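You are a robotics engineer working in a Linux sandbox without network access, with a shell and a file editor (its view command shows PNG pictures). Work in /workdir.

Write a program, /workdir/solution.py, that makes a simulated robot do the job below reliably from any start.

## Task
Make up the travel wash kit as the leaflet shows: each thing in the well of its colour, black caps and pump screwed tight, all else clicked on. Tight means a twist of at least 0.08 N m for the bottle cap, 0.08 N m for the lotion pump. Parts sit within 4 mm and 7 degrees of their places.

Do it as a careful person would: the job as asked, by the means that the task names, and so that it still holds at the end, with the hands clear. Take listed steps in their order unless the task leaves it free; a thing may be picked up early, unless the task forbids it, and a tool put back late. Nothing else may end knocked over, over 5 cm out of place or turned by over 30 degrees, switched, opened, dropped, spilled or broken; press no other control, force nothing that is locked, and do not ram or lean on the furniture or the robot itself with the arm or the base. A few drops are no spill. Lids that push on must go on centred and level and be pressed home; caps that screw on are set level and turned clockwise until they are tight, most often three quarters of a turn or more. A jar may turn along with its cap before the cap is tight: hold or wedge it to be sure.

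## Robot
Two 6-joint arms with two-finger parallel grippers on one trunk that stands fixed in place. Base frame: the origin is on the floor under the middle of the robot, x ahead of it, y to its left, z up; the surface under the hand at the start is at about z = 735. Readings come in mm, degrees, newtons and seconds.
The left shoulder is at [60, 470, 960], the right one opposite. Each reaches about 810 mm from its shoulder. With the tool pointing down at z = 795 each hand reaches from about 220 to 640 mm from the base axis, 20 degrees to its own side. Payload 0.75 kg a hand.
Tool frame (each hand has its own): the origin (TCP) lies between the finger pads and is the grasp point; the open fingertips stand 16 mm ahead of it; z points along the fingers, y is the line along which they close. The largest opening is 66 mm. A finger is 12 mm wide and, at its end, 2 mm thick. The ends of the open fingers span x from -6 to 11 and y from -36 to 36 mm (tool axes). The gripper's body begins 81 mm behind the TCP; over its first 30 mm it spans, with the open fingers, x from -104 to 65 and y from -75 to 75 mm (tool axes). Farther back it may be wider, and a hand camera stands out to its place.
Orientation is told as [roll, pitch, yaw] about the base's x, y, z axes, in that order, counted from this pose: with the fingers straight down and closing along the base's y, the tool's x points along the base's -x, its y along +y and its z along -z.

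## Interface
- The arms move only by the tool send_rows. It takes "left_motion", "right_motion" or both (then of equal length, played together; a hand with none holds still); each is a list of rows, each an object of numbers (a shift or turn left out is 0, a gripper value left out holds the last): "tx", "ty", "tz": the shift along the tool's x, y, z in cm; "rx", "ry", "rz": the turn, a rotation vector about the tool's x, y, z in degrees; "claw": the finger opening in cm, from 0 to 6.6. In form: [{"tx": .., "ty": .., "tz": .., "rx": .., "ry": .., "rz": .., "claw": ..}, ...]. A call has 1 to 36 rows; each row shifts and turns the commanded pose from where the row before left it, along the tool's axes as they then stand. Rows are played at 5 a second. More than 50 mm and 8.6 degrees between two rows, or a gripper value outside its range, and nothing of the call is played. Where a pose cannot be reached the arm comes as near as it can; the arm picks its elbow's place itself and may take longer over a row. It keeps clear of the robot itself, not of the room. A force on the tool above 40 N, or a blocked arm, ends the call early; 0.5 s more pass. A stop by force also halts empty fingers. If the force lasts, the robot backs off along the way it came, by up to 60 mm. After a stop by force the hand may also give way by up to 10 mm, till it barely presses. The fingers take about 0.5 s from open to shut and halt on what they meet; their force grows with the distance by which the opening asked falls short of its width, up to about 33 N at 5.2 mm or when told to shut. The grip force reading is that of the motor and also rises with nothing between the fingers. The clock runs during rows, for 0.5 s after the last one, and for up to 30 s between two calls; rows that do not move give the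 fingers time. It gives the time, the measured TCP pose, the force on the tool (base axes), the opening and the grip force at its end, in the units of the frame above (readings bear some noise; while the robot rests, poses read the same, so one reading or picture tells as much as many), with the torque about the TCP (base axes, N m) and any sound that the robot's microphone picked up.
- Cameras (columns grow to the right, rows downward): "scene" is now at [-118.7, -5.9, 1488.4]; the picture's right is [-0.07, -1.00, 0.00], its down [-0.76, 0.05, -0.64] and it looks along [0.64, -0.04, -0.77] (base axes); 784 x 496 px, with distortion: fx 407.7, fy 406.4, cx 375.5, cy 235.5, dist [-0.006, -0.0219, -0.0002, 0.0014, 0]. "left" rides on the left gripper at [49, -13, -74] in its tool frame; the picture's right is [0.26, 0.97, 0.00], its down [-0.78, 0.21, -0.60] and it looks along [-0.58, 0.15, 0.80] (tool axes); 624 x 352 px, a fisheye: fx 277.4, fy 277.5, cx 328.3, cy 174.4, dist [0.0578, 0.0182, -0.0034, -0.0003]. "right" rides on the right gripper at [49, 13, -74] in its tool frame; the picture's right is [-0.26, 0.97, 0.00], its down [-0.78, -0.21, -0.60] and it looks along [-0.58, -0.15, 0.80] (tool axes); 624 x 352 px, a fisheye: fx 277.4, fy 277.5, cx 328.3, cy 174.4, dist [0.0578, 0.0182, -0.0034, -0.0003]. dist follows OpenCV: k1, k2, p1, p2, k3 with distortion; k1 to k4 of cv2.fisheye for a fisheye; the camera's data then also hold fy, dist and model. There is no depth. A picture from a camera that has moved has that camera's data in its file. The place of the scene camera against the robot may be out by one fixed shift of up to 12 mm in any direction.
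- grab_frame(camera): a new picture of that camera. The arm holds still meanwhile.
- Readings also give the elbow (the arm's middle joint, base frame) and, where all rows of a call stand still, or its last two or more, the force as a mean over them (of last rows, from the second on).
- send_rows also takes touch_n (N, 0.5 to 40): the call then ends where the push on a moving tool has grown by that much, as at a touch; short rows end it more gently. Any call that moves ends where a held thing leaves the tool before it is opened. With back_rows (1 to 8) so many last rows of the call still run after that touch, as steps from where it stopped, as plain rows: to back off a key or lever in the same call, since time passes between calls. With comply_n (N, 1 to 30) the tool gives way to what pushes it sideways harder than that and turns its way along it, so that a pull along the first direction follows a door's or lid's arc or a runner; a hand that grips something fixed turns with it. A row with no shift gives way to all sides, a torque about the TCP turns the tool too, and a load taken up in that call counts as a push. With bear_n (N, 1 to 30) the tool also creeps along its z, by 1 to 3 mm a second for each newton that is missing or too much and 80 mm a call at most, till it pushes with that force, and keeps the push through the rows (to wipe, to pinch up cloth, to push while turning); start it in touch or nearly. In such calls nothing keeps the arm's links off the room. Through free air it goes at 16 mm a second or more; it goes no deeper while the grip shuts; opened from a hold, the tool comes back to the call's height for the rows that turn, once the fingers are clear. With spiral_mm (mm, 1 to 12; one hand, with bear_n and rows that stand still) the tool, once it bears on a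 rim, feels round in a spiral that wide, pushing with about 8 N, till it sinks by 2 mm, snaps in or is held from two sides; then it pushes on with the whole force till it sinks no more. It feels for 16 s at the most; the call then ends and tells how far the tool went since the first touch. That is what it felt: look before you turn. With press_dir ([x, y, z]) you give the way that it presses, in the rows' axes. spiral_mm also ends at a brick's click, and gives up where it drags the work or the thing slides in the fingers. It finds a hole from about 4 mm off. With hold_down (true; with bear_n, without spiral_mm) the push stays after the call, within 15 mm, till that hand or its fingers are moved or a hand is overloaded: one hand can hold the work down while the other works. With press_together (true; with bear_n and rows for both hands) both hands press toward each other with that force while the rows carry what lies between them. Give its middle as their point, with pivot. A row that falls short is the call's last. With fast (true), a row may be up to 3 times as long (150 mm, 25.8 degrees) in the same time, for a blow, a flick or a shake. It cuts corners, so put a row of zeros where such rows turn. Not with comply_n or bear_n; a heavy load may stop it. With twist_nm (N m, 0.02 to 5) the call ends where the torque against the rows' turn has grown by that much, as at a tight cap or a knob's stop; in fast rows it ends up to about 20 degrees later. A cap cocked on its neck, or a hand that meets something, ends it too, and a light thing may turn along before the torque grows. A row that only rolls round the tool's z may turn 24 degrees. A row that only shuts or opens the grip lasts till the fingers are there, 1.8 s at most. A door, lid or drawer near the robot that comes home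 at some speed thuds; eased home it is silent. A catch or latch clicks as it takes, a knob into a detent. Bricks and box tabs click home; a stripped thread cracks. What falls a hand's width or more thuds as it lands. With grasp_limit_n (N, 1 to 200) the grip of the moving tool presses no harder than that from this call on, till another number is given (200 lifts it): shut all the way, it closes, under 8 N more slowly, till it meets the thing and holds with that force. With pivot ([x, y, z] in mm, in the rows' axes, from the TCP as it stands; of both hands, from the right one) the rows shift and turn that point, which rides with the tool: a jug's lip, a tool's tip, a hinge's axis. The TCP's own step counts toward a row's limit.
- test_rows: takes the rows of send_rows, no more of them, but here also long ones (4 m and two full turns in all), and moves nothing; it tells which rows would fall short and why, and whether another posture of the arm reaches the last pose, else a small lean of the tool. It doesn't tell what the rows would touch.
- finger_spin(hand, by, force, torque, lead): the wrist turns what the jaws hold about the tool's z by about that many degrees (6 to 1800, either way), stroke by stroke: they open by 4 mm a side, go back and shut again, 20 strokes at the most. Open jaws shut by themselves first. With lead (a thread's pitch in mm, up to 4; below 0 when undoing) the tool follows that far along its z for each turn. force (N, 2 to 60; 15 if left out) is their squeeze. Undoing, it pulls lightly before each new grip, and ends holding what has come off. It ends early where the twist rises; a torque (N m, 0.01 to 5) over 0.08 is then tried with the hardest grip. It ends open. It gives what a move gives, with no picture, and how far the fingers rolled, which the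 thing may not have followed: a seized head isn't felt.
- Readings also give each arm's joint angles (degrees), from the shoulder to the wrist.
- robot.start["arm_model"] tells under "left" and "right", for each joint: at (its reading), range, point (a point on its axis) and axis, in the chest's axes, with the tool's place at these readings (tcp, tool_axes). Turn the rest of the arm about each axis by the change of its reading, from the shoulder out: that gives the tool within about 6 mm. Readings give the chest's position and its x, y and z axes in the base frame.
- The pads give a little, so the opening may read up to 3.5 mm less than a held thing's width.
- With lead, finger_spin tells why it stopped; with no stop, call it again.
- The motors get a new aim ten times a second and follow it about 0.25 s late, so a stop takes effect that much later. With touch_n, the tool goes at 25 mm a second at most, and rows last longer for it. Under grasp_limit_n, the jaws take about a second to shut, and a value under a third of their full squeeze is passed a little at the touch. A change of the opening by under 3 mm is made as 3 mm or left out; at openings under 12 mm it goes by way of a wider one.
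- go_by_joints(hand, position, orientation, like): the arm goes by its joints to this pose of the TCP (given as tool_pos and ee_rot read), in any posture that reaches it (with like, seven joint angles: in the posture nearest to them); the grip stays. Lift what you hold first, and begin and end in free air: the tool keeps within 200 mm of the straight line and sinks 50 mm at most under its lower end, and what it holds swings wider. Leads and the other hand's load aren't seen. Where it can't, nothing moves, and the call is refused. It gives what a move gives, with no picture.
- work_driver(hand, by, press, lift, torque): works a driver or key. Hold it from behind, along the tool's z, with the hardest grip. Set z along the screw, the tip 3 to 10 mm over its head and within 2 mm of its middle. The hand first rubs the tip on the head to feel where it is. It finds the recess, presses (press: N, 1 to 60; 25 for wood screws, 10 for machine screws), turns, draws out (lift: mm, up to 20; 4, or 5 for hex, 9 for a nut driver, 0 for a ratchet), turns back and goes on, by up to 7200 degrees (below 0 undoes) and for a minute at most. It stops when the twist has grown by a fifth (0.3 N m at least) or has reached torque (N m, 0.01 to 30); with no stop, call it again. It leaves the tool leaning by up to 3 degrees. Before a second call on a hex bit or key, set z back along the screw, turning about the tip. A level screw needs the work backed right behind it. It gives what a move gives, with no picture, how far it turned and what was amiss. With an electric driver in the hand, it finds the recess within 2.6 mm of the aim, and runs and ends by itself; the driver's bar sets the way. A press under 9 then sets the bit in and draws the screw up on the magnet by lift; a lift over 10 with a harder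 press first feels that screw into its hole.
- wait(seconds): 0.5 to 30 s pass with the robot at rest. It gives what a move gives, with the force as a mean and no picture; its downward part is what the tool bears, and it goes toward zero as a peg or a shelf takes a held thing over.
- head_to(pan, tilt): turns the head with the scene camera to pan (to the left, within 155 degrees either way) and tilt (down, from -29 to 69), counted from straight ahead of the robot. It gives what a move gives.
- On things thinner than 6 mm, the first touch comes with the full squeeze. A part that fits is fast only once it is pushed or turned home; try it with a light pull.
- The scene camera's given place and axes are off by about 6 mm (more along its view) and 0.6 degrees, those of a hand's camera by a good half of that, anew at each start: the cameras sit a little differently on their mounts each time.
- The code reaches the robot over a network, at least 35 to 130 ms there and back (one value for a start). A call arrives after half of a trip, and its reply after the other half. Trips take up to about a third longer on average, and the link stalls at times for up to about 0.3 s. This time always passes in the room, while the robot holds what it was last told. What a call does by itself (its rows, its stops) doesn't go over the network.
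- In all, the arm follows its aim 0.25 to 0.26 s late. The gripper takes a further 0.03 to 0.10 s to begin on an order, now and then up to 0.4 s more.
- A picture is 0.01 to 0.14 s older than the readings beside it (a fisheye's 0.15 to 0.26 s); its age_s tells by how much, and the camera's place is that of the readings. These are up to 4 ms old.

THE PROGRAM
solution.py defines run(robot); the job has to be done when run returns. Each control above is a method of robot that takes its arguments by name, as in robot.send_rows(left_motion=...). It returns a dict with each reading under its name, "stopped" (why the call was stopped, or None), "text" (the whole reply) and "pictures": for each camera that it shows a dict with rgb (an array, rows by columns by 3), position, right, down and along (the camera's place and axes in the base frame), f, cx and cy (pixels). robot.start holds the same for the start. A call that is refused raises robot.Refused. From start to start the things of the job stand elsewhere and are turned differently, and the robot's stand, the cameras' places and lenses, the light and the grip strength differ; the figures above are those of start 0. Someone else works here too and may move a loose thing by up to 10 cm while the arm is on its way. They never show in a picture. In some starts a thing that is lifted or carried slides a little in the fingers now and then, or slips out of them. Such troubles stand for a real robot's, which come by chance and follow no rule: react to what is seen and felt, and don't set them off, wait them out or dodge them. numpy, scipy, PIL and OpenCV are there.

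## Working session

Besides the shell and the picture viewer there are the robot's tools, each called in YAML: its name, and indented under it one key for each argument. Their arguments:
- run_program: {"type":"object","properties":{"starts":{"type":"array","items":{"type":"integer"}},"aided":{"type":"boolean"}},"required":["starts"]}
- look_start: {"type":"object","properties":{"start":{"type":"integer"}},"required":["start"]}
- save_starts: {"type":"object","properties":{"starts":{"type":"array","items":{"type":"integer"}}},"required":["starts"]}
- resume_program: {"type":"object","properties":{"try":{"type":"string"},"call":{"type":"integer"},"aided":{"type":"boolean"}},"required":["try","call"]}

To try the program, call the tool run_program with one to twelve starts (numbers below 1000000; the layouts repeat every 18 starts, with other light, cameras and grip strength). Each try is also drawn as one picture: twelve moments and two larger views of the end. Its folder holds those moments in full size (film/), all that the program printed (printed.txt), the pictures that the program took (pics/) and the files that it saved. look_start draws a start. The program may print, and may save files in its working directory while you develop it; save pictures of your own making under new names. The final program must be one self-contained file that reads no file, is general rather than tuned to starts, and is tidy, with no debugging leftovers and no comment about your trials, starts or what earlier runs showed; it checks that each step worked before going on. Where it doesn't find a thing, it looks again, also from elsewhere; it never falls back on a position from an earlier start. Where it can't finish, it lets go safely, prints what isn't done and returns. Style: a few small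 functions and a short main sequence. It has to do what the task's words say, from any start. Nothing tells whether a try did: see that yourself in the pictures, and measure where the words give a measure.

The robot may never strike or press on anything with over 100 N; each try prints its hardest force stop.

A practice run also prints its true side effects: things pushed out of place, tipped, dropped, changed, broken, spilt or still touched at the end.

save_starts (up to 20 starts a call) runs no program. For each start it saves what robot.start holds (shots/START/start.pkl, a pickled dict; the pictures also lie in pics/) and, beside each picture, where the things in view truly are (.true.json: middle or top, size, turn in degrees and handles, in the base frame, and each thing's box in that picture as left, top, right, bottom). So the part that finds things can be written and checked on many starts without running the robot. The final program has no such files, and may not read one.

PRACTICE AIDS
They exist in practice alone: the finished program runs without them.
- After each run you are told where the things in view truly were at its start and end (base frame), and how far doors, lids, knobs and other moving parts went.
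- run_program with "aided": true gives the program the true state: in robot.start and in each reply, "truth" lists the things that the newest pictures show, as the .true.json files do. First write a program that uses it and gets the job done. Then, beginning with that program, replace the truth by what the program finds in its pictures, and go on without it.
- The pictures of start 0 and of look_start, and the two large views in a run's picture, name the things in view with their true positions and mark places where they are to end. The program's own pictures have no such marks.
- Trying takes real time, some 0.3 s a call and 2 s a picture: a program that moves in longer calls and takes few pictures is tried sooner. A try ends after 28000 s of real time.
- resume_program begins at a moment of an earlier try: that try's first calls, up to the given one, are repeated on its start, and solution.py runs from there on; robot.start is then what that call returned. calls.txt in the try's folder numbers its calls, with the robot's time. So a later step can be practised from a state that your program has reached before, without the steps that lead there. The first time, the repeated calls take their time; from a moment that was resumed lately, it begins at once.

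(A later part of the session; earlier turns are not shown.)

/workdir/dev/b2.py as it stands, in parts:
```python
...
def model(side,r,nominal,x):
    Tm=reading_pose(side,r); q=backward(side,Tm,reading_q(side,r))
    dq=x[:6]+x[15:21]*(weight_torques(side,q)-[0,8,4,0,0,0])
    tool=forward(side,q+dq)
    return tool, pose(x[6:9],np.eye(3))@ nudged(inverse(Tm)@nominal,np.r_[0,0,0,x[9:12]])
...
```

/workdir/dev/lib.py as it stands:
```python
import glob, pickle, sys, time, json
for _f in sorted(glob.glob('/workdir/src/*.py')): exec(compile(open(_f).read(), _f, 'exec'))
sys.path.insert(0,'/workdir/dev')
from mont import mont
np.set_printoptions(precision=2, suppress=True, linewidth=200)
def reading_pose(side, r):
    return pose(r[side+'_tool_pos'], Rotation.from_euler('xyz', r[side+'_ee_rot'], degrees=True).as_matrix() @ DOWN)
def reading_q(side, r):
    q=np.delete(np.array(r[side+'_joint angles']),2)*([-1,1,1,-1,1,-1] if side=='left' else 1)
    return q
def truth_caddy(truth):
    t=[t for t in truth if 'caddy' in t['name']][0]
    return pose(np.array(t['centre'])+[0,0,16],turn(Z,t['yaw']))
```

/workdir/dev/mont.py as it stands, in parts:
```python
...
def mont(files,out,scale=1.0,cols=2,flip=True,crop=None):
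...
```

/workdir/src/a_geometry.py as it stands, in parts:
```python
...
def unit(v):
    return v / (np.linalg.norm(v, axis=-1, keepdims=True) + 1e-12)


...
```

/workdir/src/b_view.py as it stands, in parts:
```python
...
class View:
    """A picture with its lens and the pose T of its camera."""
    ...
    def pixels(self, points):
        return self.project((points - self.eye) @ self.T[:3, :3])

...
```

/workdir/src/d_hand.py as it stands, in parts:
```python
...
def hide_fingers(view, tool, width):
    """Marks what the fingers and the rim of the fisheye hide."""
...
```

```bash
cd /workdir && cat dev/b2.py dev/b1.py dev/b3.py dev/mont.py dev/e3.py dev/base0.py; ls runs; python3 tmp/lst.py | head -60
```

```text
exec(open('dev/lib.py').read())
OUT=pickle.load(open('tmp/poses2.pkl','rb'))
def model(side,r,nominal,x):
    Tm=reading_pose(side,r); q=backward(side,Tm,reading_q(side,r))
    dq=x[:6]+x[15:21]*(weight_torques(side,q)-[0,8,4,0,0,0])
    tool=forward(side,q+dq)
    return tool, pose(x[6:9],np.eye(3))@ nudged(inverse(Tm)@nominal,np.r_[0,0,0,x[9:12]])
SP=np.r_[2,1,1,4,3,4,3,3,3,.4,.4,.4,.3,.3,.3,0,.1,.1,0,.3,0]
def resid(side,S,x):
    out=[]
    for d in S:
        tool,mount=model(side,d['r'],d['nominal'],x); c=tool@mount
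        t=pose([480+x[12],x[13],0],turn(Z,x[14]))@pose([-480,0,0])@d['true']
        out+=[apply(c,[0,0,100])-apply(t,[0,0,100]),to_rotvec(c[:3,:3]@t[:3,:3].T)*3]
    return np.concatenate(out)/.4
CAL={}
if __name__=='__main__':
  for (run,side),S in OUT.items():
    if run<'005': continue
    S=[d for d in S+OUT.get(('004'+run[3:],side),[])[8:] if d['share']>.9]
    s=least_squares(lambda x:np.r_[resid(side,S,x*SP),x],np.zeros(21)); x=s.x*SP; CAL[run,side]=x
    print(run,side,len(S),s.fun[:-21].reshape(-1,6).std(0)*.4,x[:12],x[[16,17,19]])
  pickle.dump(CAL,open('tmp/cal.pkl','wb'))
  LOG=pickle.load(open(f'runs/005_start0/log.pkl','rb'))
  F=[(LOG[i-1][1],d) for i,(k,d) in enumerate(LOG) if k=='pic' and d['tag']=='finger']
  v=View(F[7][1]['pictures']['right']); v.T=model('right',F[7][0]['r'],v.T,CAL['005_start0','right'])[1]; print(v.T)
  pts={'A':[(-1,66,239,132),(1,66,414,87.5),(-1,34,277.5,120.5),(1,34,370,96.5)],'B':[(-1,66,248.5,152),(1,66,416,114),(-1,34,286,141),(1,34,373,120)],
   'hole tip':[(-1,66,228,173),(1,66,436,126),(-1,34,269.5,164),(1,34,386,135)],'base':[(1,66,523,331),(1,34,459,350)],'knuckle base':[(-1,66,42,290),(-1,34,76,290),(1,66,606,213),(1,34,497,242)],
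   'notch':[(-1,66,150,212),(-1,34,198,202),(1,66,518,131)],'knuckle outer':[(-1,66,101,215),(-1,34,145,203)],'screw':[(-1,66,102.5,324),(-1,34,159,329.5),(1,66,600,262),(1,34,497,296)]}
  for k,P in pts.items():
    s=least_squares(lambda p:np.concatenate([v.pixels(np.array([p[0],sg*(w/2+p[1]),p[2]]))-[a,b] for sg,w,a,b in P]),[0,0,0.]); print(k,s.x,s.fun)
exec(open('dev/lib.py').read())
OUT={}
for run in ['004_start0','004_start1','004_start2','004_start5','005_start0','005_start1','005_start6']:
    LOG=pickle.load(open(f'runs/{run}/log.pkl','rb')); C=truth_caddy(LOG[0][1]['truth'])
    for side in ('left','right'):
        S=[(LOG[i-1][1],d['pictures'][side],d.get('tag','caddy')) for i,(k,d) in enumerate(LOG) if k=='pic' and side in d['pictures'] and LOG[i-1][0]=='move']
        S2=[s for s in S if s[2]=='caddy']
        mx=np.percentile([p['rgb'].max(2) for m,p,_ in S2],80,axis=0)
        mask=cv2.dilate(cv2.morphologyEx((mx<75).astype(np.uint8),cv2.MORPH_CLOSE,np.ones((25,25),np.uint8)),np.ones((7,7)))
        res=[];t=time.time()
        for m,p,tag in S2:
            v=View(p); v.clear=(1-mask).astype(np.float32); v.clear[:3]=v.clear[-3:]=v.clear[:,:3]=v.clear[:,-3:]=0
            G=search_caddy(v,C,50,(-6,-3,0,3,6),(.92,.96,1,1.04,1.08))
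            T,share,n=fit_caddy(v,G)
            res.append(dict(r=m['r'],nominal=v.T,true=C@inverse(T)@v.T,share=share,n=n))
        OUT[run,side]=res
        print(run,side,np.array([r['share'] for r in res]),round((time.time()-t)/len(S2),2))
pickle.dump(OUT,open('tmp/poses2.pkl','wb'))
exec(open('dev/b2.py').read().split("if __name__")[0])
CAL=pickle.load(open('tmp/cal.pkl','rb')); keys=list(CAL)
# lines: (x,y) at z=14 and z=-35 for the back edge and the outer edge; (y,z) at x=1 and x=7 for the tip
g0=np.array([-1.1,.1,-16,5.4, 9.2,1.6,21,15.4, 0,16.3,.4,17.5])
def fedges(g,w):
    out=[]
    for s in (1,-1):
        m=lambda x,y,z:np.array([x,s*(w/2+y),z])
        L=lambda a,b,o,n:np.array([[a+t*(b-a),unit(b-a),o] for t in np.linspace(0,1,n)])
        out+=[L(m(g[0],g[1],14),m(g[2],g[3],-35),-X,16),L(m(g[4],g[5],14),m(g[4]+(g[6]-g[4])*.7,g[5]+(g[7]-g[5])*.7,14-49*.7),X,12),L(m(1.5,g[8],g[9]),m(6.5,g[10],g[11]),Z,4)]
    return np.vstack(out)
V={}
for run,side in keys:
    LOG=pickle.load(open(f'runs/{run}/log.pkl','rb'))
    for i,(k,d) in enumerate(LOG):
        if k=='pic' and d['tag']=='finger' and side in d['pictures']:
            r=LOG[i-1][1]['r']; w=r[side+'_grip_width']
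            if w>30:
                v=View(d['pictures'][side]); v.nom=v.T; v.r=r; v.w=w; V.setdefault((run,side),[]).append(v)
SS={k:[d for d in OUT[k]+OUT.get(('004'+k[0][3:],k[1]),[])[8:] if d['share']>.9] for k in keys}
g=g0.copy(); XS={k:CAL[k].copy() for k in keys}
for reach in (10,5,3,2,2):
    M={}
    for k in keys:
        for v in V[k]:
            v.T=model(k[1],v.r,v.nom,XS[k])[1]; v.m=find_edges(v,fedges(g,v.w),reach)
    def fres(k,g,x):
        out=[]; E={}
        for v in V[k]:
            v.T=model(k[1],v.r,v.nom,x)[1]; uv,n,_,ok=v.m
            out.append(np.sum((v.pixels(fedges(g,v.w)[:,0])-uv)*n,1)[ok])
        r=np.concatenate(out); s=reach/6
        return np.sign(r)*s*np.sqrt(np.log1p((r/s)**2))/.6
    def blk(k,g,x): return np.r_[fres(k,g,x*SP),resid(k[1],SS[k],x*SP),x]
    for it in range(2):
        n=12+21*len(keys); H=np.zeros((n,n)); b=np.zeros(n); H[:12,:12]=np.eye(12)*.05
        for i,k in enumerate(keys):
            x=np.divide(XS[k],SP,out=np.zeros(21),where=SP>0); r=blk(k,g,x)
            J=np.column_stack([(blk(k,g+.01*e,x)-r)/.01 for e in np.eye(12)]+[(blk(k,g,x+.003*e)-r)/.003 for e in np.eye(21)])
            idx=np.r_[:12,12+21*i:33+21*i]; H[np.ix_(idx,idx)]+=J.T@J; b[idx]+=J.T@r
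        d=-np.linalg.solve(H,b); g+=d[:12]
        for i,k in enumerate(keys): XS[k]+=d[12+21*i:33+21*i]*SP
    print(reach,g,[round(np.median(np.abs(fres(k,g,XS[k])))*.6,2) for k in keys])
for k in keys: print(k,XS[k][:12],XS[k][:12]-CAL[k][:12],resid(k[1],SS[k],XS[k]).reshape(-1,6).std(0)*.4)
pickle.dump(XS,open('tmp/cal2.pkl','wb'))
import sys,cv2,numpy as np
def mont(files,out,scale=1.0,cols=2,flip=True,crop=None):
    ims=[]
    for f in files:
        im=cv2.imread(f) if isinstance(f,str) else f
        if crop: im=im[crop[1]:crop[3],crop[0]:crop[2]]
        if flip and not (isinstance(f,str) and 'scene' in f): im=im[::-1,::-1]
        im=cv2.resize(im,None,fx=scale,fy=scale,interpolation=cv2.INTER_CUBIC)
        if isinstance(f,str): cv2.putText(im,f.split('/')[-1][:-4],(4,14),0,0.5,(0,255,255),1)
        ims.append(im)
    h=max(i.shape[0] for i in ims); w=max(i.shape[1] for i in ims)
    rows=(len(ims)+cols-1)//cols
    M=np.zeros((h*rows,w*cols,3),np.uint8)
    for k,im in enumerate(ims): M[k//cols*h:k//cols*h+im.shape[0],k%cols*w:k%cols*w+im.shape[1]]=im
    cv2.imwrite(out,M)
if __name__=='__main__':
    import glob
    run,scale,cols=sys.argv[1],float(sys.argv[2]),int(sys.argv[3])
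    fs=[glob.glob(f'/workdir/runs/{run}*/pics/{int(n):03d}_*.png')[0] for n in sys.argv[4:]]
    mont(fs,'/workdir/tmp/m.png',scale,cols)
def run(robot):
    A = {s: Arm(robot, s) for s in ('left', 'right')}
    T = {t['name']: t for t in robot.start['truth']}
    c = np.array(T['wash kit caddy']['centre'])
    rng = np.random.default_rng(int(abs(c[0] * 7 + c[1])))
    LOG.append(('start', robot.start))
    def go(a, p, R, tag, still=3, claw=None):
        rows = a.rows(p, R) + [{}] * still
        if claw is not None: rows[0]['claw'] = claw / 10
        r = robot.send_rows(**{a.side + '_motion': rows}); a.take(r)
        LOG.append(('move', dict(side=a.side, tag=tag, cp=a.cp.copy(), cR=a.cR.copy(), r={k: v for k, v in r.items() if k not in ('text', 'truth')})))
        if r['stopped']: print(tag, r['stopped'])
    def pic(side, tag): LOG.append(('pic', dict(robot.grab_frame(camera=side), tag=tag)))
    def park(a):
        sg = 1 if a.side == 'left' else -1
        go(a, (280, sg * 400, 1020), tool(-sg * 20), 'park')
    def azim(side, p): return np.degrees(np.arctan2(*(np.array(p) - SH[side])[[1, 0]]))
    for a in A.values(): park(a)
    pic('scene', 'scene')
    for side, a in A.items():
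        n = 0
        while n < 8:
            p = c + rng.uniform([-130, -130, 115], [20, 130, 200])
            R = rot(Z, azim(side, p) + rng.uniform(-25, 25)) @ rot(Y, -rng.uniform(0, 40)) @ R0
            R = R @ rot(Z, rng.uniform(-60, 60))
            q = ik(side, p, R)
            if q is None or q[2] < 35 or q[4] < 15: continue
            cam = p + R @ [49, 0, -74]; al = R @ [-.58, .15 if side == 'left' else -.15, .8]
            v = c + [0, 0, 16] - cam
            if v @ al / np.linalg.norm(v) < np.cos(np.radians(22)): continue
            if (p + R @ [65, 0, -81])[2] < 880: continue
            n += 1
            go(a, p, R, 'view'); pic(side, 'caddy')
        p = c + [20, 90 if side == 'left' else -60, 150]
        for w in (66, 50, 34, 20, 8, 0, 66):
            go(a, p, tool(-15 if side == 'left' else 15, 35), 'finger', 5, w); pic(side, 'finger')
        things = [(t['name'], np.array(t['centre']), t['foot_top_z'][1]) for t in robot.start['truth'][1:]]
        if abs(c[0] - 459) < 1: things += [('head', np.array([515, -345, 800]), 835), ('tube', np.array([400, -245, 746]), 760)]
        for name, m, top in things:
            if (m[1] > 30) != (side == 'left'): continue
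            go(a, np.r_[a.cp[:2], 900], tool(azim(side, a.cp)), 'up', 0)
            up = True
            for dz, lean, dy, back in ((30, 0, 0, 20), (30, 25, 35, 0), (30, 25, -35, 0)):
                R = tool(azim(side, m) + dy, lean); p = np.r_[m[:2], max(top + dz, 805 if lean else 790)] - R[:, 2] * [1, 1, 0] * 30 + R[:, 0] * back * .3
                low = [p + R @ [x, y, z] for x, y, z in ((65, 75, -81), (65, -75, -81), (65, 0, -81), (60, 0, -60), (0, 36, 16), (0, -36, 16), (0, 60, -40), (0, -60, -40))]
                p[2] += max([0] + [t[2] + 28 - l[2] for t in things for l in low if np.linalg.norm(l[:2] - t[1][:2]) < 60])
                q = ik(side, p, R)
                if q is None or q[2] < 25: continue
                if up: go(a, np.r_[p[:2], 900], R, 'over', 0); up = False
                go(a, p, R, name); pic(side, name)
        go(a, np.r_[a.cp[:2], 920], a.cR, 'up', 0)
        park(a)
    L, R = A['left'], A['right']
    go(R, (380, -110, 950), tool(0), 'show'); go(L, (400, 90, 1040), tool(-90, 45), 'see'); pic('left', 'hand'); pic('scene', 'hand')
    go(R, (380, -110, 950), tool(90), 'show'); pic('left', 'hand'); pic('scene', 'hand')
    park(L); park(R)
    dump()
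import time, pickle, json
import numpy as np, cv2
from scipy.spatial.transform import Rotation as Rot
np.set_printoptions(precision=1, suppress=True, linewidth=200)
R0 = np.diag([-1.0, 1.0, -1.0])
def rot(axis, deg):
    return Rot.from_rotvec(np.radians(deg) * np.array(axis, float)).as_matrix()
def from_rpy(rpy):
    return Rot.from_euler('xyz', rpy, degrees=True).as_matrix() @ R0
def to_rpy(R):
    return Rot.from_matrix(R @ R0).as_euler('xyz', degrees=True)
def tool(yaw, lean=0.0):
    return rot((0,0,1), yaw) @ rot((0,1,0), -lean) @ R0
LOG = []
class Arm:
    def __init__(s, robot, side):
        s.robot, s.side = robot, side
        s.take(robot.start)
        s.cp, s.cR = s.p.copy(), s.R.copy()
    def take(s, r):
        s.r = r
        s.p = np.array(r[s.side + '_tool_pos']); s.R = from_rpy(r[s.side + '_ee_rot'])
        s.f = np.array(r[s.side + '_contact_force']); s.w = r[s.side + '_grip_width']
        s.q = np.array(r[s.side + '_joint angles'])
    def rows(s, p, R, step=40., turn=8.):
        d = np.array(p, float) - s.cp; rv = Rot.from_matrix(s.cR.T @ R).as_rotvec()
        n = int(max(1, np.ceil(np.linalg.norm(d) / step), np.ceil(np.degrees(np.linalg.norm(rv)) / turn)))
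        out = []
        for i in range(n):
            t = s.cR.T @ d / n / 10; r = np.degrees(rv) / n
            out.append(dict(tx=t[0], ty=t[1], tz=t[2], rx=r[0], ry=r[1], rz=r[2]))
            s.cR = s.cR @ Rot.from_rotvec(rv / n).as_matrix()
        s.cp = np.array(p, float)
        return [{k: float(v) for k, v in o.items()} for o in out]
    def send(s, rows, tag='', **kw):
        t = time.time()
        r = s.robot.send_rows(**{s.side + '_motion': rows}, **kw); s.take(r)
        print(tag, s.side, 't', r['time'], 'cmd', s.cp, 'err', s.p - s.cp, 'rot err', np.degrees(Rot.from_matrix(s.R @ s.cR.T).as_rotvec()), 'f', s.f, 'w', s.w, 'q', s.q, r['stopped'], list(r.get('pictures', {})), round(time.time() - t, 2))
        return r
    def go(s, p, R, tag='', **kw):
        return s.send(s.rows(p, R), tag, **kw)
    def look(s, tag=''):
        t = time.time()
        r = s.robot.grab_frame(camera=s.side)
        LOG.append((tag, r))
        print('  look', tag, r.get('time'), round(time.time() - t, 2))
        return r
def dump():
    pickle.dump(LOG, open('log.pkl', 'wb'))
002_start1
003_start0
004_start0
004_start1
004_start2
004_start5
005_start0
005_start1
005_start6
--- 0 [-3.8, 50.0] [-118.7   -5.9 1488.4] [0.0, 0.1, 959.9] [324.6, 143.5, 1061.1] [363.5, -206.9, 1008.9]
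wash kit caddy [459, -71, 751] y-89; shampoo bottle [376, 338, 774] y157; conditioner bottle [396, 172, 774] y-65; lotion bottle [341, -44, 774] y-143; day cream pot [336, -131, 750] y9; night cream pot [274, -157, 750] y88; toothbrush handle [251, -304, 770] y-58; lip balm [265, -1, 766] y93; bottle nozzle [348, 114, 743] y-118; bottle cap [531, 309, 747] y20; bottle nozzle [411, 96, 743] y122; bottle cap [335, 167, 747] y-128; pot lid [296, 273, 740] y49; pot lid [575, 207, 740] y82; lotion pump [298, -332, 750] y-87 t90; pump cover [404, -314, 747] y-77
--- 1 [11.6, 42.8] [-112.8   19.2 1500.1] [-0.1, 0.1, 959.9] [319.2, 152.7, 1051.2] [267.5, -112.5, 1068.5]
wash kit caddy [511, -44, 751] y-90; shampoo bottle [504, 317, 774] y142; conditioner bottle [349, 48, 774] y-59; lotion bottle [363, 168, 774] y-29; day cream pot [402, -312, 750] y-11; night cream pot [484, 119, 750] y162; toothbrush handle [413, -99, 770] y-157; lip balm [334, -184, 766] y27; bottle nozzle [454, 276, 743] y176; bottle cap [515, 207, 747] y149; bottle nozzle [603, 334, 743] y97; bottle cap [456, 191, 747] y60; pot lid [433, 334, 740] y174; pot lid [362, 307, 740] y32; lotion pump [509, -219, 750] y-143 t90; pump cover [343, -109, 747] y18
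--- 2 [-6.9, 54.5] [-124.6  -10.  1481.7] [0.0, -0.0, 960.0] [288.1, 37.9, 1053.5] [345.3, -235.4, 1063.5]
wash kit caddy [450, -102, 751] y-89; shampoo bottle [560, 261, 774] y-63; conditioner bottle [363, 165, 774] y5; lotion bottle [443, 236, 774] y88; day cream pot [288, -186, 750] y-110; night cream pot [274, 211, 750] y-142; toothbrush handle [352, -375, 770] y-75; lip balm [501, -248, 766] y-170; bottle nozzle [400, 40, 743] y-90; bottle cap [287, -56, 747] y0; bottle nozzle [364, 270, 743] y-172; bottle cap [294, 148, 747] y175; pot lid [338, 34, 740] y156; pot lid [555, 161, 740] y-64; lotion pump [315, -296, 750] y-132 t90; pump cover [494, -409, 747] y-6
--- 3 [8.3, 48.7] [-118.    13.1 1490.4] [-0.0, -0.0, 959.9] [348.3, 232.2, 1040.4] [347.0, -68.0, 974.4]
wash kit caddy [501, -34, 751] y-91; shampoo bottle [539, 257, 774] y-36; conditioner bottle [391, 146, 774] y34; lotion bottle [744, 263, 774] y121; day cream pot [478, 251, 750] y-179; night cream pot [387, 76, 750] y-167; toothbrush handle [408, -60, 770] y0; lip balm [344, -212, 766] y99; bottle nozzle [406, 261, 743] y15; bottle cap [360, -34, 747] y-120; bottle nozzle [292, 150, 743] y-113; bottle cap [323, -142, 747] y69; pot lid [347, 292, 740] y-163; pot lid [300, 402, 740] y1; lotion pump [480, -247, 750] y106 t90; pump cover [675, -296, 747] y-21
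--- 4 [-13.3, 56.0] [-128.1  -18.7 1479.6] [0.1, -0.0, 960.2] [322.5, 147.2, 1057.2] [273.6, -96.5, 1056.4]
wash kit caddy [499, 2, 751] y-92; shampoo bottle [527, 221, 774] y-1; conditioner bottle [447, 259, 774] y51; lotion bottle [389, 198, 774] y77; day cream pot [346, -245, 750] y160; night cream pot [315, 96, 750] y-162; toothbrush handle [392, 20, 770] y-21; lip balm [477, -256, 766] y-94; bottle nozzle [288, 155, 743] y178; bottle cap [383, -69, 747] y141; bottle nozzle [488, 363, 743] y-27; bottle cap [312, 256, 747] y-108; pot lid [303, 318, 740] y-47; pot lid [574, 293, 740] y-128; lotion pump [477, -186, 750] y135 t90; pump cover [454, -326, 747] y105
--- 5 [10.9, 58.5] [-130.7   14.6 1476.1] [-0.0, -0.1, 959.9] [325.1, 140.8, 1011.7] [322.1, -147.7, 1047.6]
wash kit caddy [502, 42, 751] y-91; shampoo bottle [487, 232, 774] y-165; conditioner bottle [542, 296, 774] y-58; lotion bottle [307, 297, 774] y-65; day cream pot [394, -113, 750] y116; night cream pot [347, -246, 750] y59; toothbrush handle [310, 73, 770] y63; lip balm [318, -324, 766] y-74; bottle nozzle [389, 138, 743] y52; bottle cap [311, -106, 747] y-50; bottle nozzle [401, 245, 743] y-107; bottle cap [701, 323, 747] y-101; pot lid [400, 354, 740] y-43; pot lid [299, 162, 740] y41; lotion pump [662, -260, 750] y126 t90; pump cover [381, -38, 747] y-106
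--- 6 [-2.3, 60.2] [-131.8   -3.  1473.8] [-0.0, 0.1, 960.0] [410.8, 290.5, 1035.3] [350.8, -47.2, 986.6]
wash kit caddy [501, 5, 751] y-95; shampoo bottle [384, 6, 774] y-78; conditioner bottle [594, 333, 774] y26; lotion bottle [311, 200, 774] y-42; day cream pot [305, 97, 750] y-72; night cream pot [371, -163, 750] y91; toothbrush handle [401, -242, 770] y-147; lip balm [388, -69, 766] y-133; bottle nozzle [396, 275, 743] y-64; bottle cap [328, -33, 747] y55; bottle nozzle [472, 229, 743] y96; bottle cap [365, 66, 747] y-78; pot lid [396, 349, 740] y44; pot lid [531, 180, 740] y-139; lotion pump [444, -171, 750] y121 t90; pump cover [309, -231, 747] y45
--- 7 [6.1, 54.9] [-125.1    8.8 1481.1] [0.1, 0.1, 960.1] [327.3, 135.6, 1001.3] [318.1, -156.2, 1035.9]
wash kit caddy [487, -14, 751] y-90; shampoo bottle [413, 153, 774] y-171; conditioner bottle [436, 288, 774] y-7; lotion bottle [537, 162, 774] y12; day cream pot [323, -221, 750] y-45; night cream pot [532, 267, 750] y-109; toothbrush handle [288, -277, 770] y39; lip balm [287, 148, 766] y132; bottle nozzle [615, 248, 743] y-11; bottle cap [384, 90, 747] y68; bottle nozzle [463, 353, 743] y107; bottle cap [353, -52, 747] y52; pot lid [664, 381, 740] y90; pot lid [686, 266, 740] y-16; lotion pump [506, -168, 750] y10 t90; pump cover [635, -260, 747] y170
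--- 8 [-0.2, 44.4] [-1.1240e+02 -4.0000e-01  1.4975e+03] [-0.1, 0.1, 960.0] [331.5, 126.2, 1037.5] [323.4, -144.4, 1005.0]
wash kit caddy [502, -88, 751] y-86; shampoo bottle [533, 102, 774] y-81; conditioner bottle [604, 249, 774] y161; lotion bottle [316, -113, 774] y-154; day cream pot [323, -23, 750] y-106; night cream pot [386, 9, 750] y-17; toothbrush handle [328, -247, 770] y-38; lip balm [300, -293, 766] y91; bottle nozzle [398, 184, 743] y-98; bottle cap [374, -84, 747] y-71; bottle nozzle [528, 188, 743] y76; bottle cap [391, 132, 747] y137; pot lid [455, 252, 740] y-130; pot lid [318, 69, 740] y162; lotion pump [482, -363, 750] y67 t90; pump cover [341, -181, 747] y-119
--- 9 [2.4, 45.6] [-113.7    3.9 1495.5] [0.1, -0.1, 960.1] [347.0, 72.2, 999.7] [348.3, -231.8, 1080.5]
wash kit caddy [456, -82, 751] y-90; shampoo bottle [648, 226, 774] y18; conditioner bottle [396, 226, 774] y79; lotion bottle [328, -46, 774] y-20; day cream pot [410, -260, 750] y174; night cream pot [379, 127, 750] y60; toothbrush handle [488, 77, 770] y40; lip balm [361, -186, 766] y-149; bottle nozzle [294, -100, 743] y39; bottle cap [306, 279, 747] y-153; bottle nozzle [359, 62, 743] y-154; bottle cap [576, 236, 747] y-150; pot lid [435, 320, 740] y-109; pot lid [512, 230, 740] y156; lotion pump [299, -194, 750] y100 t90; pump cover [365, -350, 747] y-11
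--- 10 [-3.5, 47.1] [-115.5   -5.6 1493. ] [-0.0, 0.0, 959.9] [326.0, 139.3, 1024.1] [311.8, -166.8, 1064.6]
wash kit caddy [502, 13, 751] y-91; shampoo bottle [598, 406, 774] y93; conditioner bottle [306, 386, 774] y107; lotion bottle [537, 287, 774] y55; day cream pot [408, -230, 750] y-27; night cream pot [637, 331, 750] y-99; toothbrush handle [372, -80, 770] y-131; lip balm [531, 232, 766] y45; bottle nozzle [378, 157, 743] y67; bottle cap [344, 50, 747] y-9; bottle nozzle [353, 219, 743] y142; bottle cap [348, 309, 747] y-62; pot lid [463, 216, 740] y159; pot lid [290, 231, 740] y3; lotion pump [437, -154, 750] y120 t90; pump cover [315, -111, 747] y109
--- 11 [2.9, 51.6] [-120.5    4.3 1486.1] [-0.1, 0.1, 960.1] [326.1, 138.2, 1012.0] [324.6, -142.7, 1042.0]
wash kit caddy [506, -61, 751] y-91; shampoo bottle [502, 158, 774] y79; conditioner bottle [606, 226, 774] y155; lotion bottle [524, 234, 774] y-148; day cream pot [429, 104, 750] y26; night cream pot [356, -108, 750] y151; toothbrush handle [404, -329, 770] y144; lip balm [346, 129, 766] y12; bottle nozzle [327, -50, 743] y146; bottle cap [305, 24, 747] y-67; bottle nozzle [407, 17, 743] y-56; bottle cap [375, 306, 747] y-141; pot lid [509, 337, 740] y-122; pot lid [340, 222, 740] y-95; lotion pump [292, -140, 750] y92 t90; pump cover [305, -218, 747] y-15
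--- 12 [-7.7, 45.0] [-113.9  -12.7 1496.3] [-0.1, -0.1, 960.0] [345.1, 236.0, 986.8] [280.3, -75.0, 1049.3]
wash kit caddy [502, -24, 751] y-89; shampoo bottle [674, 275, 774] y138; conditioner bottle [304, 285, 774] y-66; lotion bottle [389, 306, 774] y97; day cream pot [371, 21, 750] y45; night cream pot [304, 84, 750] y8; toothbrush handle [394, 166, 770] y64; lip balm [293, -174, 766] y88; bottle nozzle [568, 208, 743] y0; bottle cap [474, 309, 747] y-165; bottle nozzle [392, 362, 743] y178; bottle cap [390, 87, 747] y-4; pot lid [600, 396, 740] y56; pot lid [529, 371, 740] y100; lotion pump [390, -209, 750] y161 t90; pump cover [470, -197, 747] y-59
--- 13 [-5.4, 54.1] [-124.    -7.9 1482.2] [-0.0, 0.1, 959.9] [286.2, 51.4, 1069.8] [320.8, -149.7, 1047.8]
wash kit caddy [505, -123, 751] y-87; shampoo bottle [376, 238, 774] y-120; conditioner bottle [360, 121, 774] y-131; lotion bottle [517, 223, 774] y43; day cream pot [491, 147, 750] y7; night cream pot [310, 58, 750] y-83; toothbrush handle [304, -189, 770] y149; lip balm [362, -190, 766] y-90; bottle nozzle [373, -233, 743] y-49; bottle cap [343, 178, 747] y166; bottle nozzle [514, 52, 743] y-89; bottle cap [454, 287, 747] y177; pot lid [644, 300, 740] y96; pot lid [347, -79, 740] y124; lotion pump [358, -347, 750] y-66 t90; pump cover [375, -5, 747] y-39
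--- 14 [6.7, 48.3] [-117.2   10.5 1491.2] [-0.1, 0.0, 960.1] [281.5, 68.9, 1072.4] [352.1, -225.9, 1008.3]
wash kit caddy [445, -53, 751] y-89; shampoo bottle [428, 191, 774] y148; conditioner bottle [498, 295, 774] y-115; lotion bottle [650, 274, 774] y-96; day cream pot [368, -237, 750] y119; night cream pot [582, 279, 750] y-25; toothbrush handle [331, 83, 770] y114; lip balm [300, -187, 766] y95; bottle nozzle [271, 326, 743] y-127; bottle cap [263, 167, 747] y-36; bottle nozzle [321, -18, 743] y-150; bottle cap [296, -95, 747] y148; pot lid [434, 120, 740] y-92; pot lid [362, 290, 740] y-156; lotion pump [545, -344, 750] y-94 t90; pump cover [306, -283, 747] y96
--- 15 [-16.9, 49.9] [-122.2  -25.8 1488.6] [-0.0, 0.1, 960.1] [328.7, 132.1, 1031.8] [326.3, -137.0, 1022.4]
wash kit caddy [560, -86, 751] y-90; shampoo bottle [485, 109, 774] y-68; conditioner bottle [399, 91, 774] y32; lotion bottle [536, 203, 774] y-173; day cream pot [366, 237, 750] y-144; night cream pot [614, 223, 750] y-149; toothbrush handle [404, -159, 770] y1; lip balm [686, -317, 766] y94; bottle nozzle [473, 295, 743] y151; bottle cap [422, -106, 747] y135; bottle nozzle [457, 161, 743] y22; bottle cap [428, 15, 747] y123; pot lid [557, 97, 740] y-138; pot lid [456, 227, 740] y-133; lotion pump [423, -277, 750] y122 t90; pump cover [502, -274, 747] y-167
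--- 16 [11.8, 55.9] [-127.5   16.6 1479.7] [-0.2, -0.0, 960.0] [329.5, 131.1, 1058.3] [322.8, -145.3, 1044.9]
wash kit caddy [495, -5, 751] y-90; shampoo bottle [306, 139, 774] y82; conditioner bottle [454, 307, 774] y58; lotion bottle [351, 358, 774] y-138; day cream pot [334, -238, 750] y-77; night cream pot [370, 265, 750] y138; toothbrush handle [452, -277, 770] y166; lip balm [354, 101, 766] y51; bottle nozzle [641, 218, 743] y-163; bottle cap [296, 36, 747] y-63; bottle nozzle [570, 367, 743] y-88; bottle cap [539, 216, 747] y119; pot lid [463, 215, 740] y82; pot lid [382, 17, 740] y-5; lotion pump [462, -180, 750] y160 t90; pump cover [403, -247, 747] y22
--- 17 [-12.5, 50.3] [-121.   -19.2 1488. ] [0.0, 0.1, 960.0] [329.8, 129.9, 1028.2] [375.7, -183.6, 993.2]
wash kit caddy [495, -17, 751] y-93; shampoo bottle [324, 194, 774] y-139; conditioner bottle [489, 216, 774] y-96; lotion bottle [607, 406, 774] y111; day cream pot [350, -84, 750] y-180; night cream pot [370, 133, 750] y91; toothbrush handle [325, -134, 770] y-70; lip balm [471, 144, 766] y92; bottle nozzle [316, 22, 743] y-77; bottle cap [443, 294, 747] y-130; bottle nozzle [368, 249, 743] y68; bottle cap [589, 292, 747] y135; pot lid [424, 363, 740] y-60; pot lid [578, 224, 740] y-121; lotion pump [379, 11, 750] y69 t90; pump cover [304, -21, 747] y-2
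```

View /workdir/start0/pics/000_scene.png

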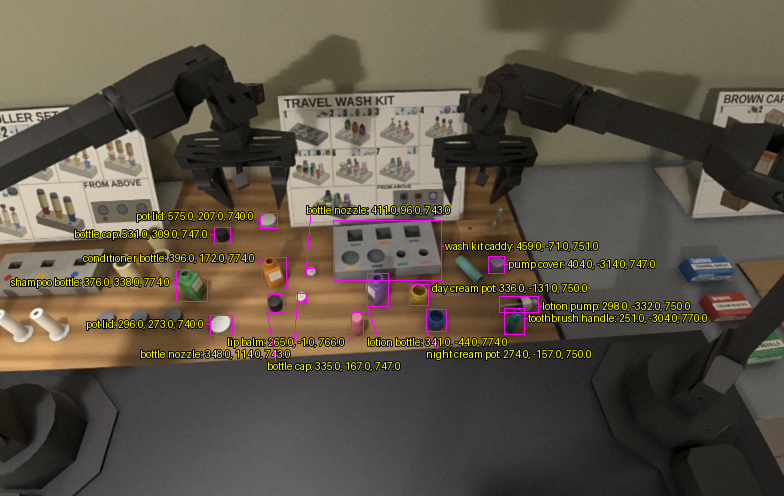

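```bash
cd /workdir && cat > dev/c1.py <<'EOF'
exec(open('dev/b2.py').read().split("if __name__")[0])
CAL=pickle.load(open('tmp/cal2.pkl','rb'))
LOG=pickle.load(open('runs/005_start0/log.pkl','rb'))
TR=LOG[0][1]['truth']
VW={}
for i,(k,d) in enumerate(LOG):
    if k=='pic' and LOG[i-1][0]=='move' and d['tag'] not in ('caddy','finger','scene','hand'):
        side=list(d['pictures'])[0]; r=LOG[i-1][1]['r']; v=View(d['pictures'][side]); v.raw=np.array(d['pictures'][side]['rgb'])
        tool,mount=model(side,r,v.T,CAL['005_start0',side]); v.T=tool@mount; v.tool=tool; v.side=side
        hide_fingers(v,tool,r[side+'_grip_width'])
        VW.setdefault(d['tag'],[]).append(v)
def virt(v,centre,half=50,px=8):
    """pinhole view toward centre with z up"""
    d=unit(centre-v.eye); rt=unit(np.cross(d,Z)); dn=np.cross(d,rt)
    a=np.arange(-half*px,half*px)/px
    P=centre+a[None,:,None]*rt+a[:,None,None]*dn
    uv=v.pixels(P).astype(np.float32)
    im=cv2.remap(v.raw,uv,None,cv2.INTER_CUBIC)
    def proj(Q):
        L=Q-v.eye; s=np.linalg.norm(centre-v.eye)/(L@d); return (np.stack([L@rt*s,L@dn*s],-1)+half)*px
    return im[...,::-1].copy(),proj
if __name__=='__main__':
    print({k:len(v) for k,v in VW.items()})
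    for t in TR: print(t)
EOF
python3 dev/c1.py
```

```text
{'shampoo bottle': 3, 'conditioner bottle': 3, 'bottle nozzle': 6, 'bottle cap': 6, 'pot lid': 6, 'lotion bottle': 3, 'day cream pot': 3, 'night cream pot': 3, 'toothbrush handle': 3, 'lip balm': 3, 'lotion pump': 3, 'pump cover': 3, 'head': 3, 'tube': 3}
{'name': 'wash kit caddy', 'centre': [459.0, -71.0, 751.0], 'size': [230.0, 130.0, 32.0], 'yaw': -89.0, 'tilt': 0, 'foot_top_z': [735.0, 767.0]}
{'name': 'shampoo bottle', 'centre': [376.0, 338.0, 774.0], 'size': [34.0, 34.0, 78.0], 'yaw': 157.0, 'tilt': 0, 'foot_top_z': [735.0, 813.0]}
{'name': 'conditioner bottle', 'centre': [396.0, 172.0, 774.0], 'size': [34.0, 34.0, 78.0], 'yaw': -65.0, 'tilt': 0, 'foot_top_z': [735.0, 813.0]}
{'name': 'lotion bottle', 'centre': [341.0, -44.0, 774.0], 'size': [34.0, 34.0, 78.0], 'yaw': -143.0, 'tilt': 0, 'foot_top_z': [735.0, 813.0]}
{'name': 'day cream pot', 'centre': [336.0, -131.0, 750.0], 'size': [38.0, 38.0, 31.0], 'yaw': 9.0, 'tilt': 0, 'foot_top_z': [735.0, 766.0]}
{'name': 'night cream pot', 'centre': [274.0, -157.0, 750.0], 'size': [38.0, 38.0, 31.0], 'yaw': 88.0, 'tilt': 0, 'foot_top_z': [735.0, 766.0]}
{'name': 'toothbrush handle', 'centre': [251.0, -304.0, 770.0], 'size': [20.0, 20.0, 71.0], 'yaw': -58.0, 'tilt': 0, 'foot_top_z': [735.0, 806.0]}
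{'name': 'lip balm', 'centre': [265.0, -1.0, 766.0], 'size': [20.0, 20.0, 62.0], 'yaw': 93.0, 'tilt': 0, 'foot_top_z': [735.0, 797.0]}
{'name': 'bottle nozzle', 'centre': [348.0, 114.0, 743.0], 'size': [19.0, 19.0, 17.0], 'yaw': -118.0, 'tilt': 0, 'foot_top_z': [735.0, 752.0]}
{'name': 'bottle cap', 'centre': [531.0, 309.0, 747.0], 'size': [28.0, 28.0, 25.0], 'yaw': 20.0, 'tilt': 0, 'foot_top_z': [735.0, 760.0]}
{'name': 'bottle nozzle', 'centre': [411.0, 96.0, 743.0], 'size': [19.0, 19.0, 17.0], 'yaw': 122.0, 'tilt': 0, 'foot_top_z': [735.0, 752.0]}
{'name': 'bottle cap', 'centre': [335.0, 167.0, 747.0], 'size': [28.0, 28.0, 25.0], 'yaw': -128.0, 'tilt': 0, 'foot_top_z': [735.0, 760.0]}
{'name': 'pot lid', 'centre': [296.0, 273.0, 740.0], 'size': [39.0, 39.0, 11.0], 'yaw': 49.0, 'tilt': 0, 'foot_top_z': [735.0, 746.0]}
{'name': 'pot lid', 'centre': [575.0, 207.0, 740.0], 'size': [39.0, 39.0, 11.0], 'yaw': 82.0, 'tilt': 0, 'foot_top_z': [735.0, 746.0]}
{'name': 'lotion pump', 'centre': [298.0, -332.0, 750.0], 'size': [31.0, 31.0, 80.0], 'yaw': -87.0, 'tilt': 90, 'foot_top_z': [735.0, 766.0]}
{'name': 'pump cover', 'centre': [404.0, -314.0, 747.0], 'size': [31.0, 31.0, 24.0], 'yaw': -77.0, 'tilt': 0, 'foot_top_z': [735.0, 759.0]}
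```

```bash
cd /workdir && cat > dev/c2.py <<'EOF'
exec(open('dev/c1.py').read().split("if __name__=='__main__':\n    print({")[0])
names=sys.argv[1].split(','); half=int(sys.argv[2]); px=float(sys.argv[3])
C={}
for t in TR: C.setdefault(t['name'],[]).append(np.array(t['centre']))
C['head']=[np.array([480,-323,800.])]; C['tube']=[np.array([400,-245,746.])]
ims=[]
for n in names:
    for k,v in enumerate(VW[n][:3]):
        im,proj=virt(v,C[n][0],half,px); im=np.clip((im/255.)**.7*255,0,255).astype(np.uint8); ims.append(im)
        print(n,v.eye-C[n][0])
mont(ims,'tmp/m.png',1,3,False)
EOF
python3 dev/c2.py "shampoo bottle,conditioner bottle,lotion bottle" 50 4.5
```

```text
shampoo bottle [-91.29 -15.3  115.75]
shampoo bottle [-114.71  -58.88   89.79]
shampoo bottle [-120.86   10.26   77.73]
conditioner bottle [-108.99    8.53   99.78]
conditioner bottle [-130.57  -24.64   66.06]
conditioner bottle [-94.61  47.59  59.52]
lotion bottle [-40.91 -32.4  165.88]
lotion bottle [-13.55 -84.49 122.04]
lotion bottle [-88.79 -17.94 134.88]
```

View /workdir/tmp/m.png

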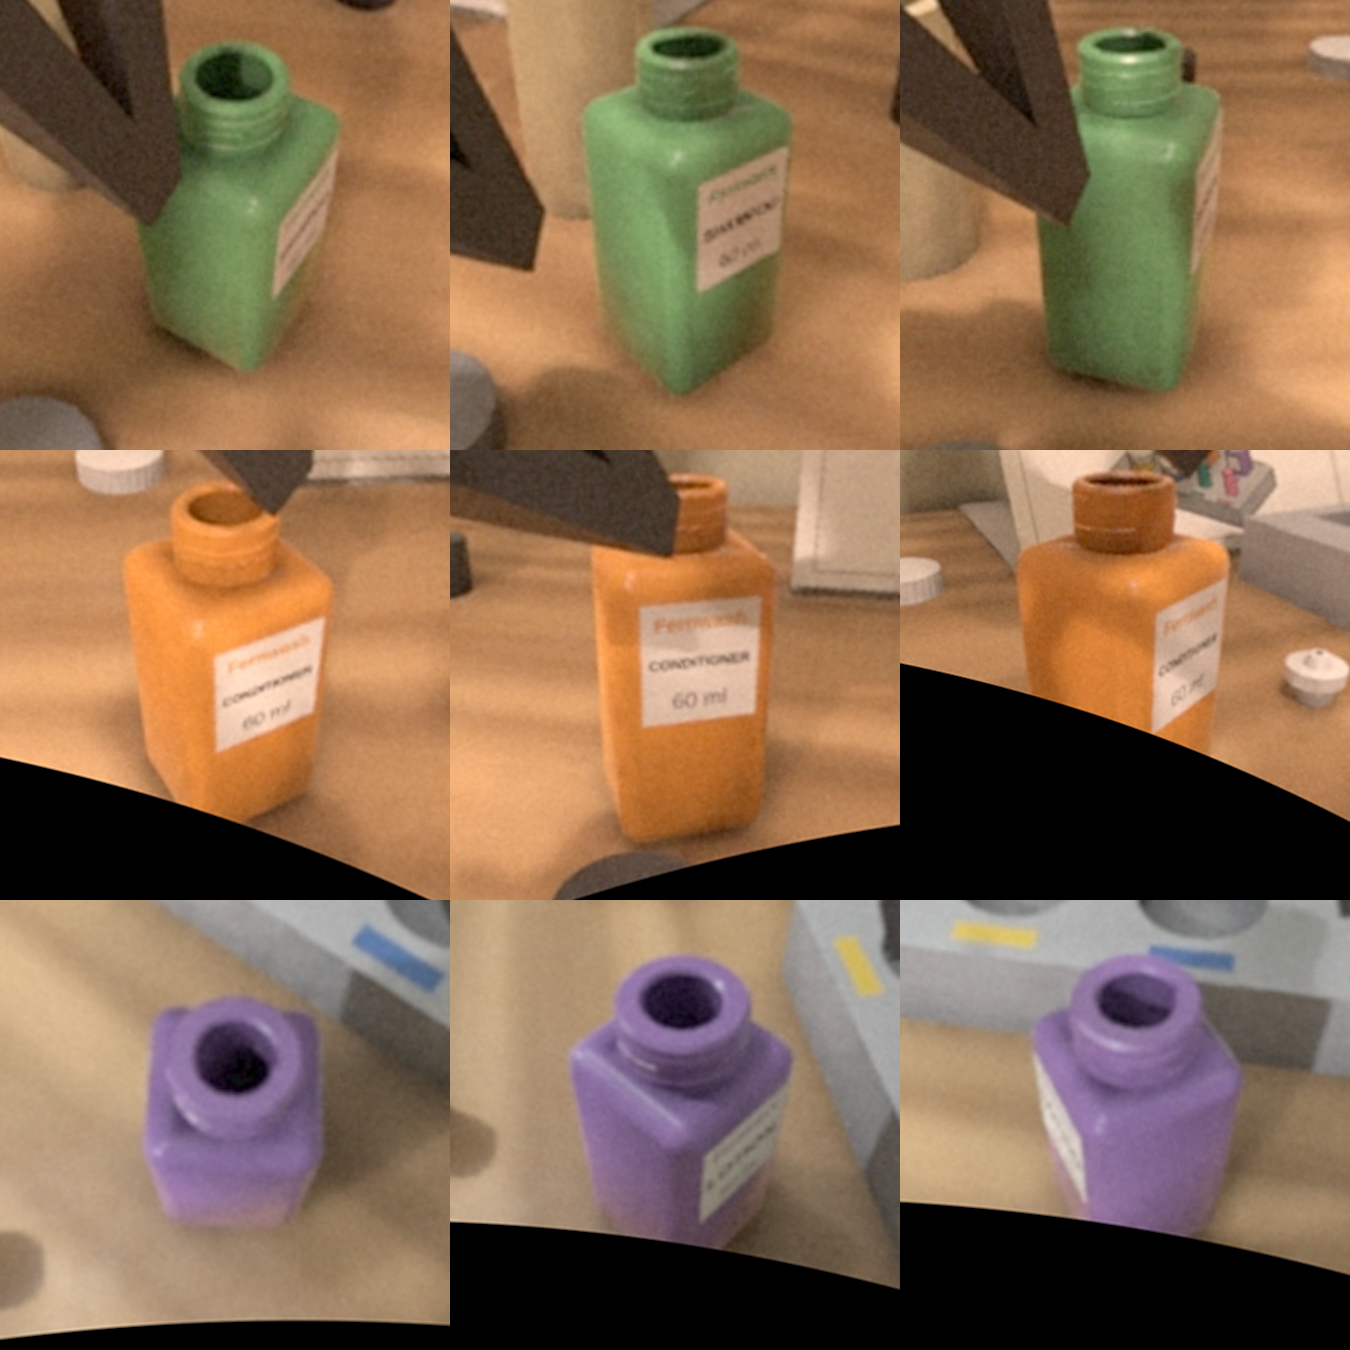

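```bash
cd /workdir && python3 dev/c2.py "bottle nozzle,bottle cap,pot lid,pump cover,day cream pot" 28 6 && cp tmp/m.png tmp/m1.png && python3 dev/c2.py "lotion pump,head,tube,toothbrush handle" 50 4 
```

```text
bottle nozzle [-96.92  -4.52 129.38]
bottle nozzle [-120.56  -36.56   92.63]
bottle nozzle [-71.06  46.59  91.02]
bottle cap [-117.84   -9.38  103.36]
bottle cap [-117.46  -17.45  101.77]
bottle cap [-118.11  -16.97  101.15]
pot lid [   6.61 -179.09  154.18]
pot lid [   0.14 -229.06  139.34]
pot lid [ -25.78 -139.3   109.72]
pump cover [-52.11  -4.09 137.46]
pump cover [-55.98 -64.58 103.  ]
pump cover [-86.97  32.14 111.75]
day cream pot [-45.71 -27.99 141.96]
day cream pot [-22.22 -83.08 102.39]
day cream pot [-90.96 -11.84 148.65]
lotion pump [-52.01  -9.52 179.27]
lotion pump [-48.74 -71.43 145.4 ]
lotion pump [-89.4   22.31 149.18]
head [-19.82 -19.24 159.93]
head [-32.   -75.08 118.42]
head [-43.95  22.96 131.85]
tube [-50.47 -12.09 140.61]
tube [-45.5  -73.07 103.52]
tube [-89.54  17.24 113.2 ]
toothbrush handle [-47.4  -20.99 158.12]
toothbrush handle [-34.93 -79.41 125.81]
toothbrush handle [-90.88   5.14 128.41]
```

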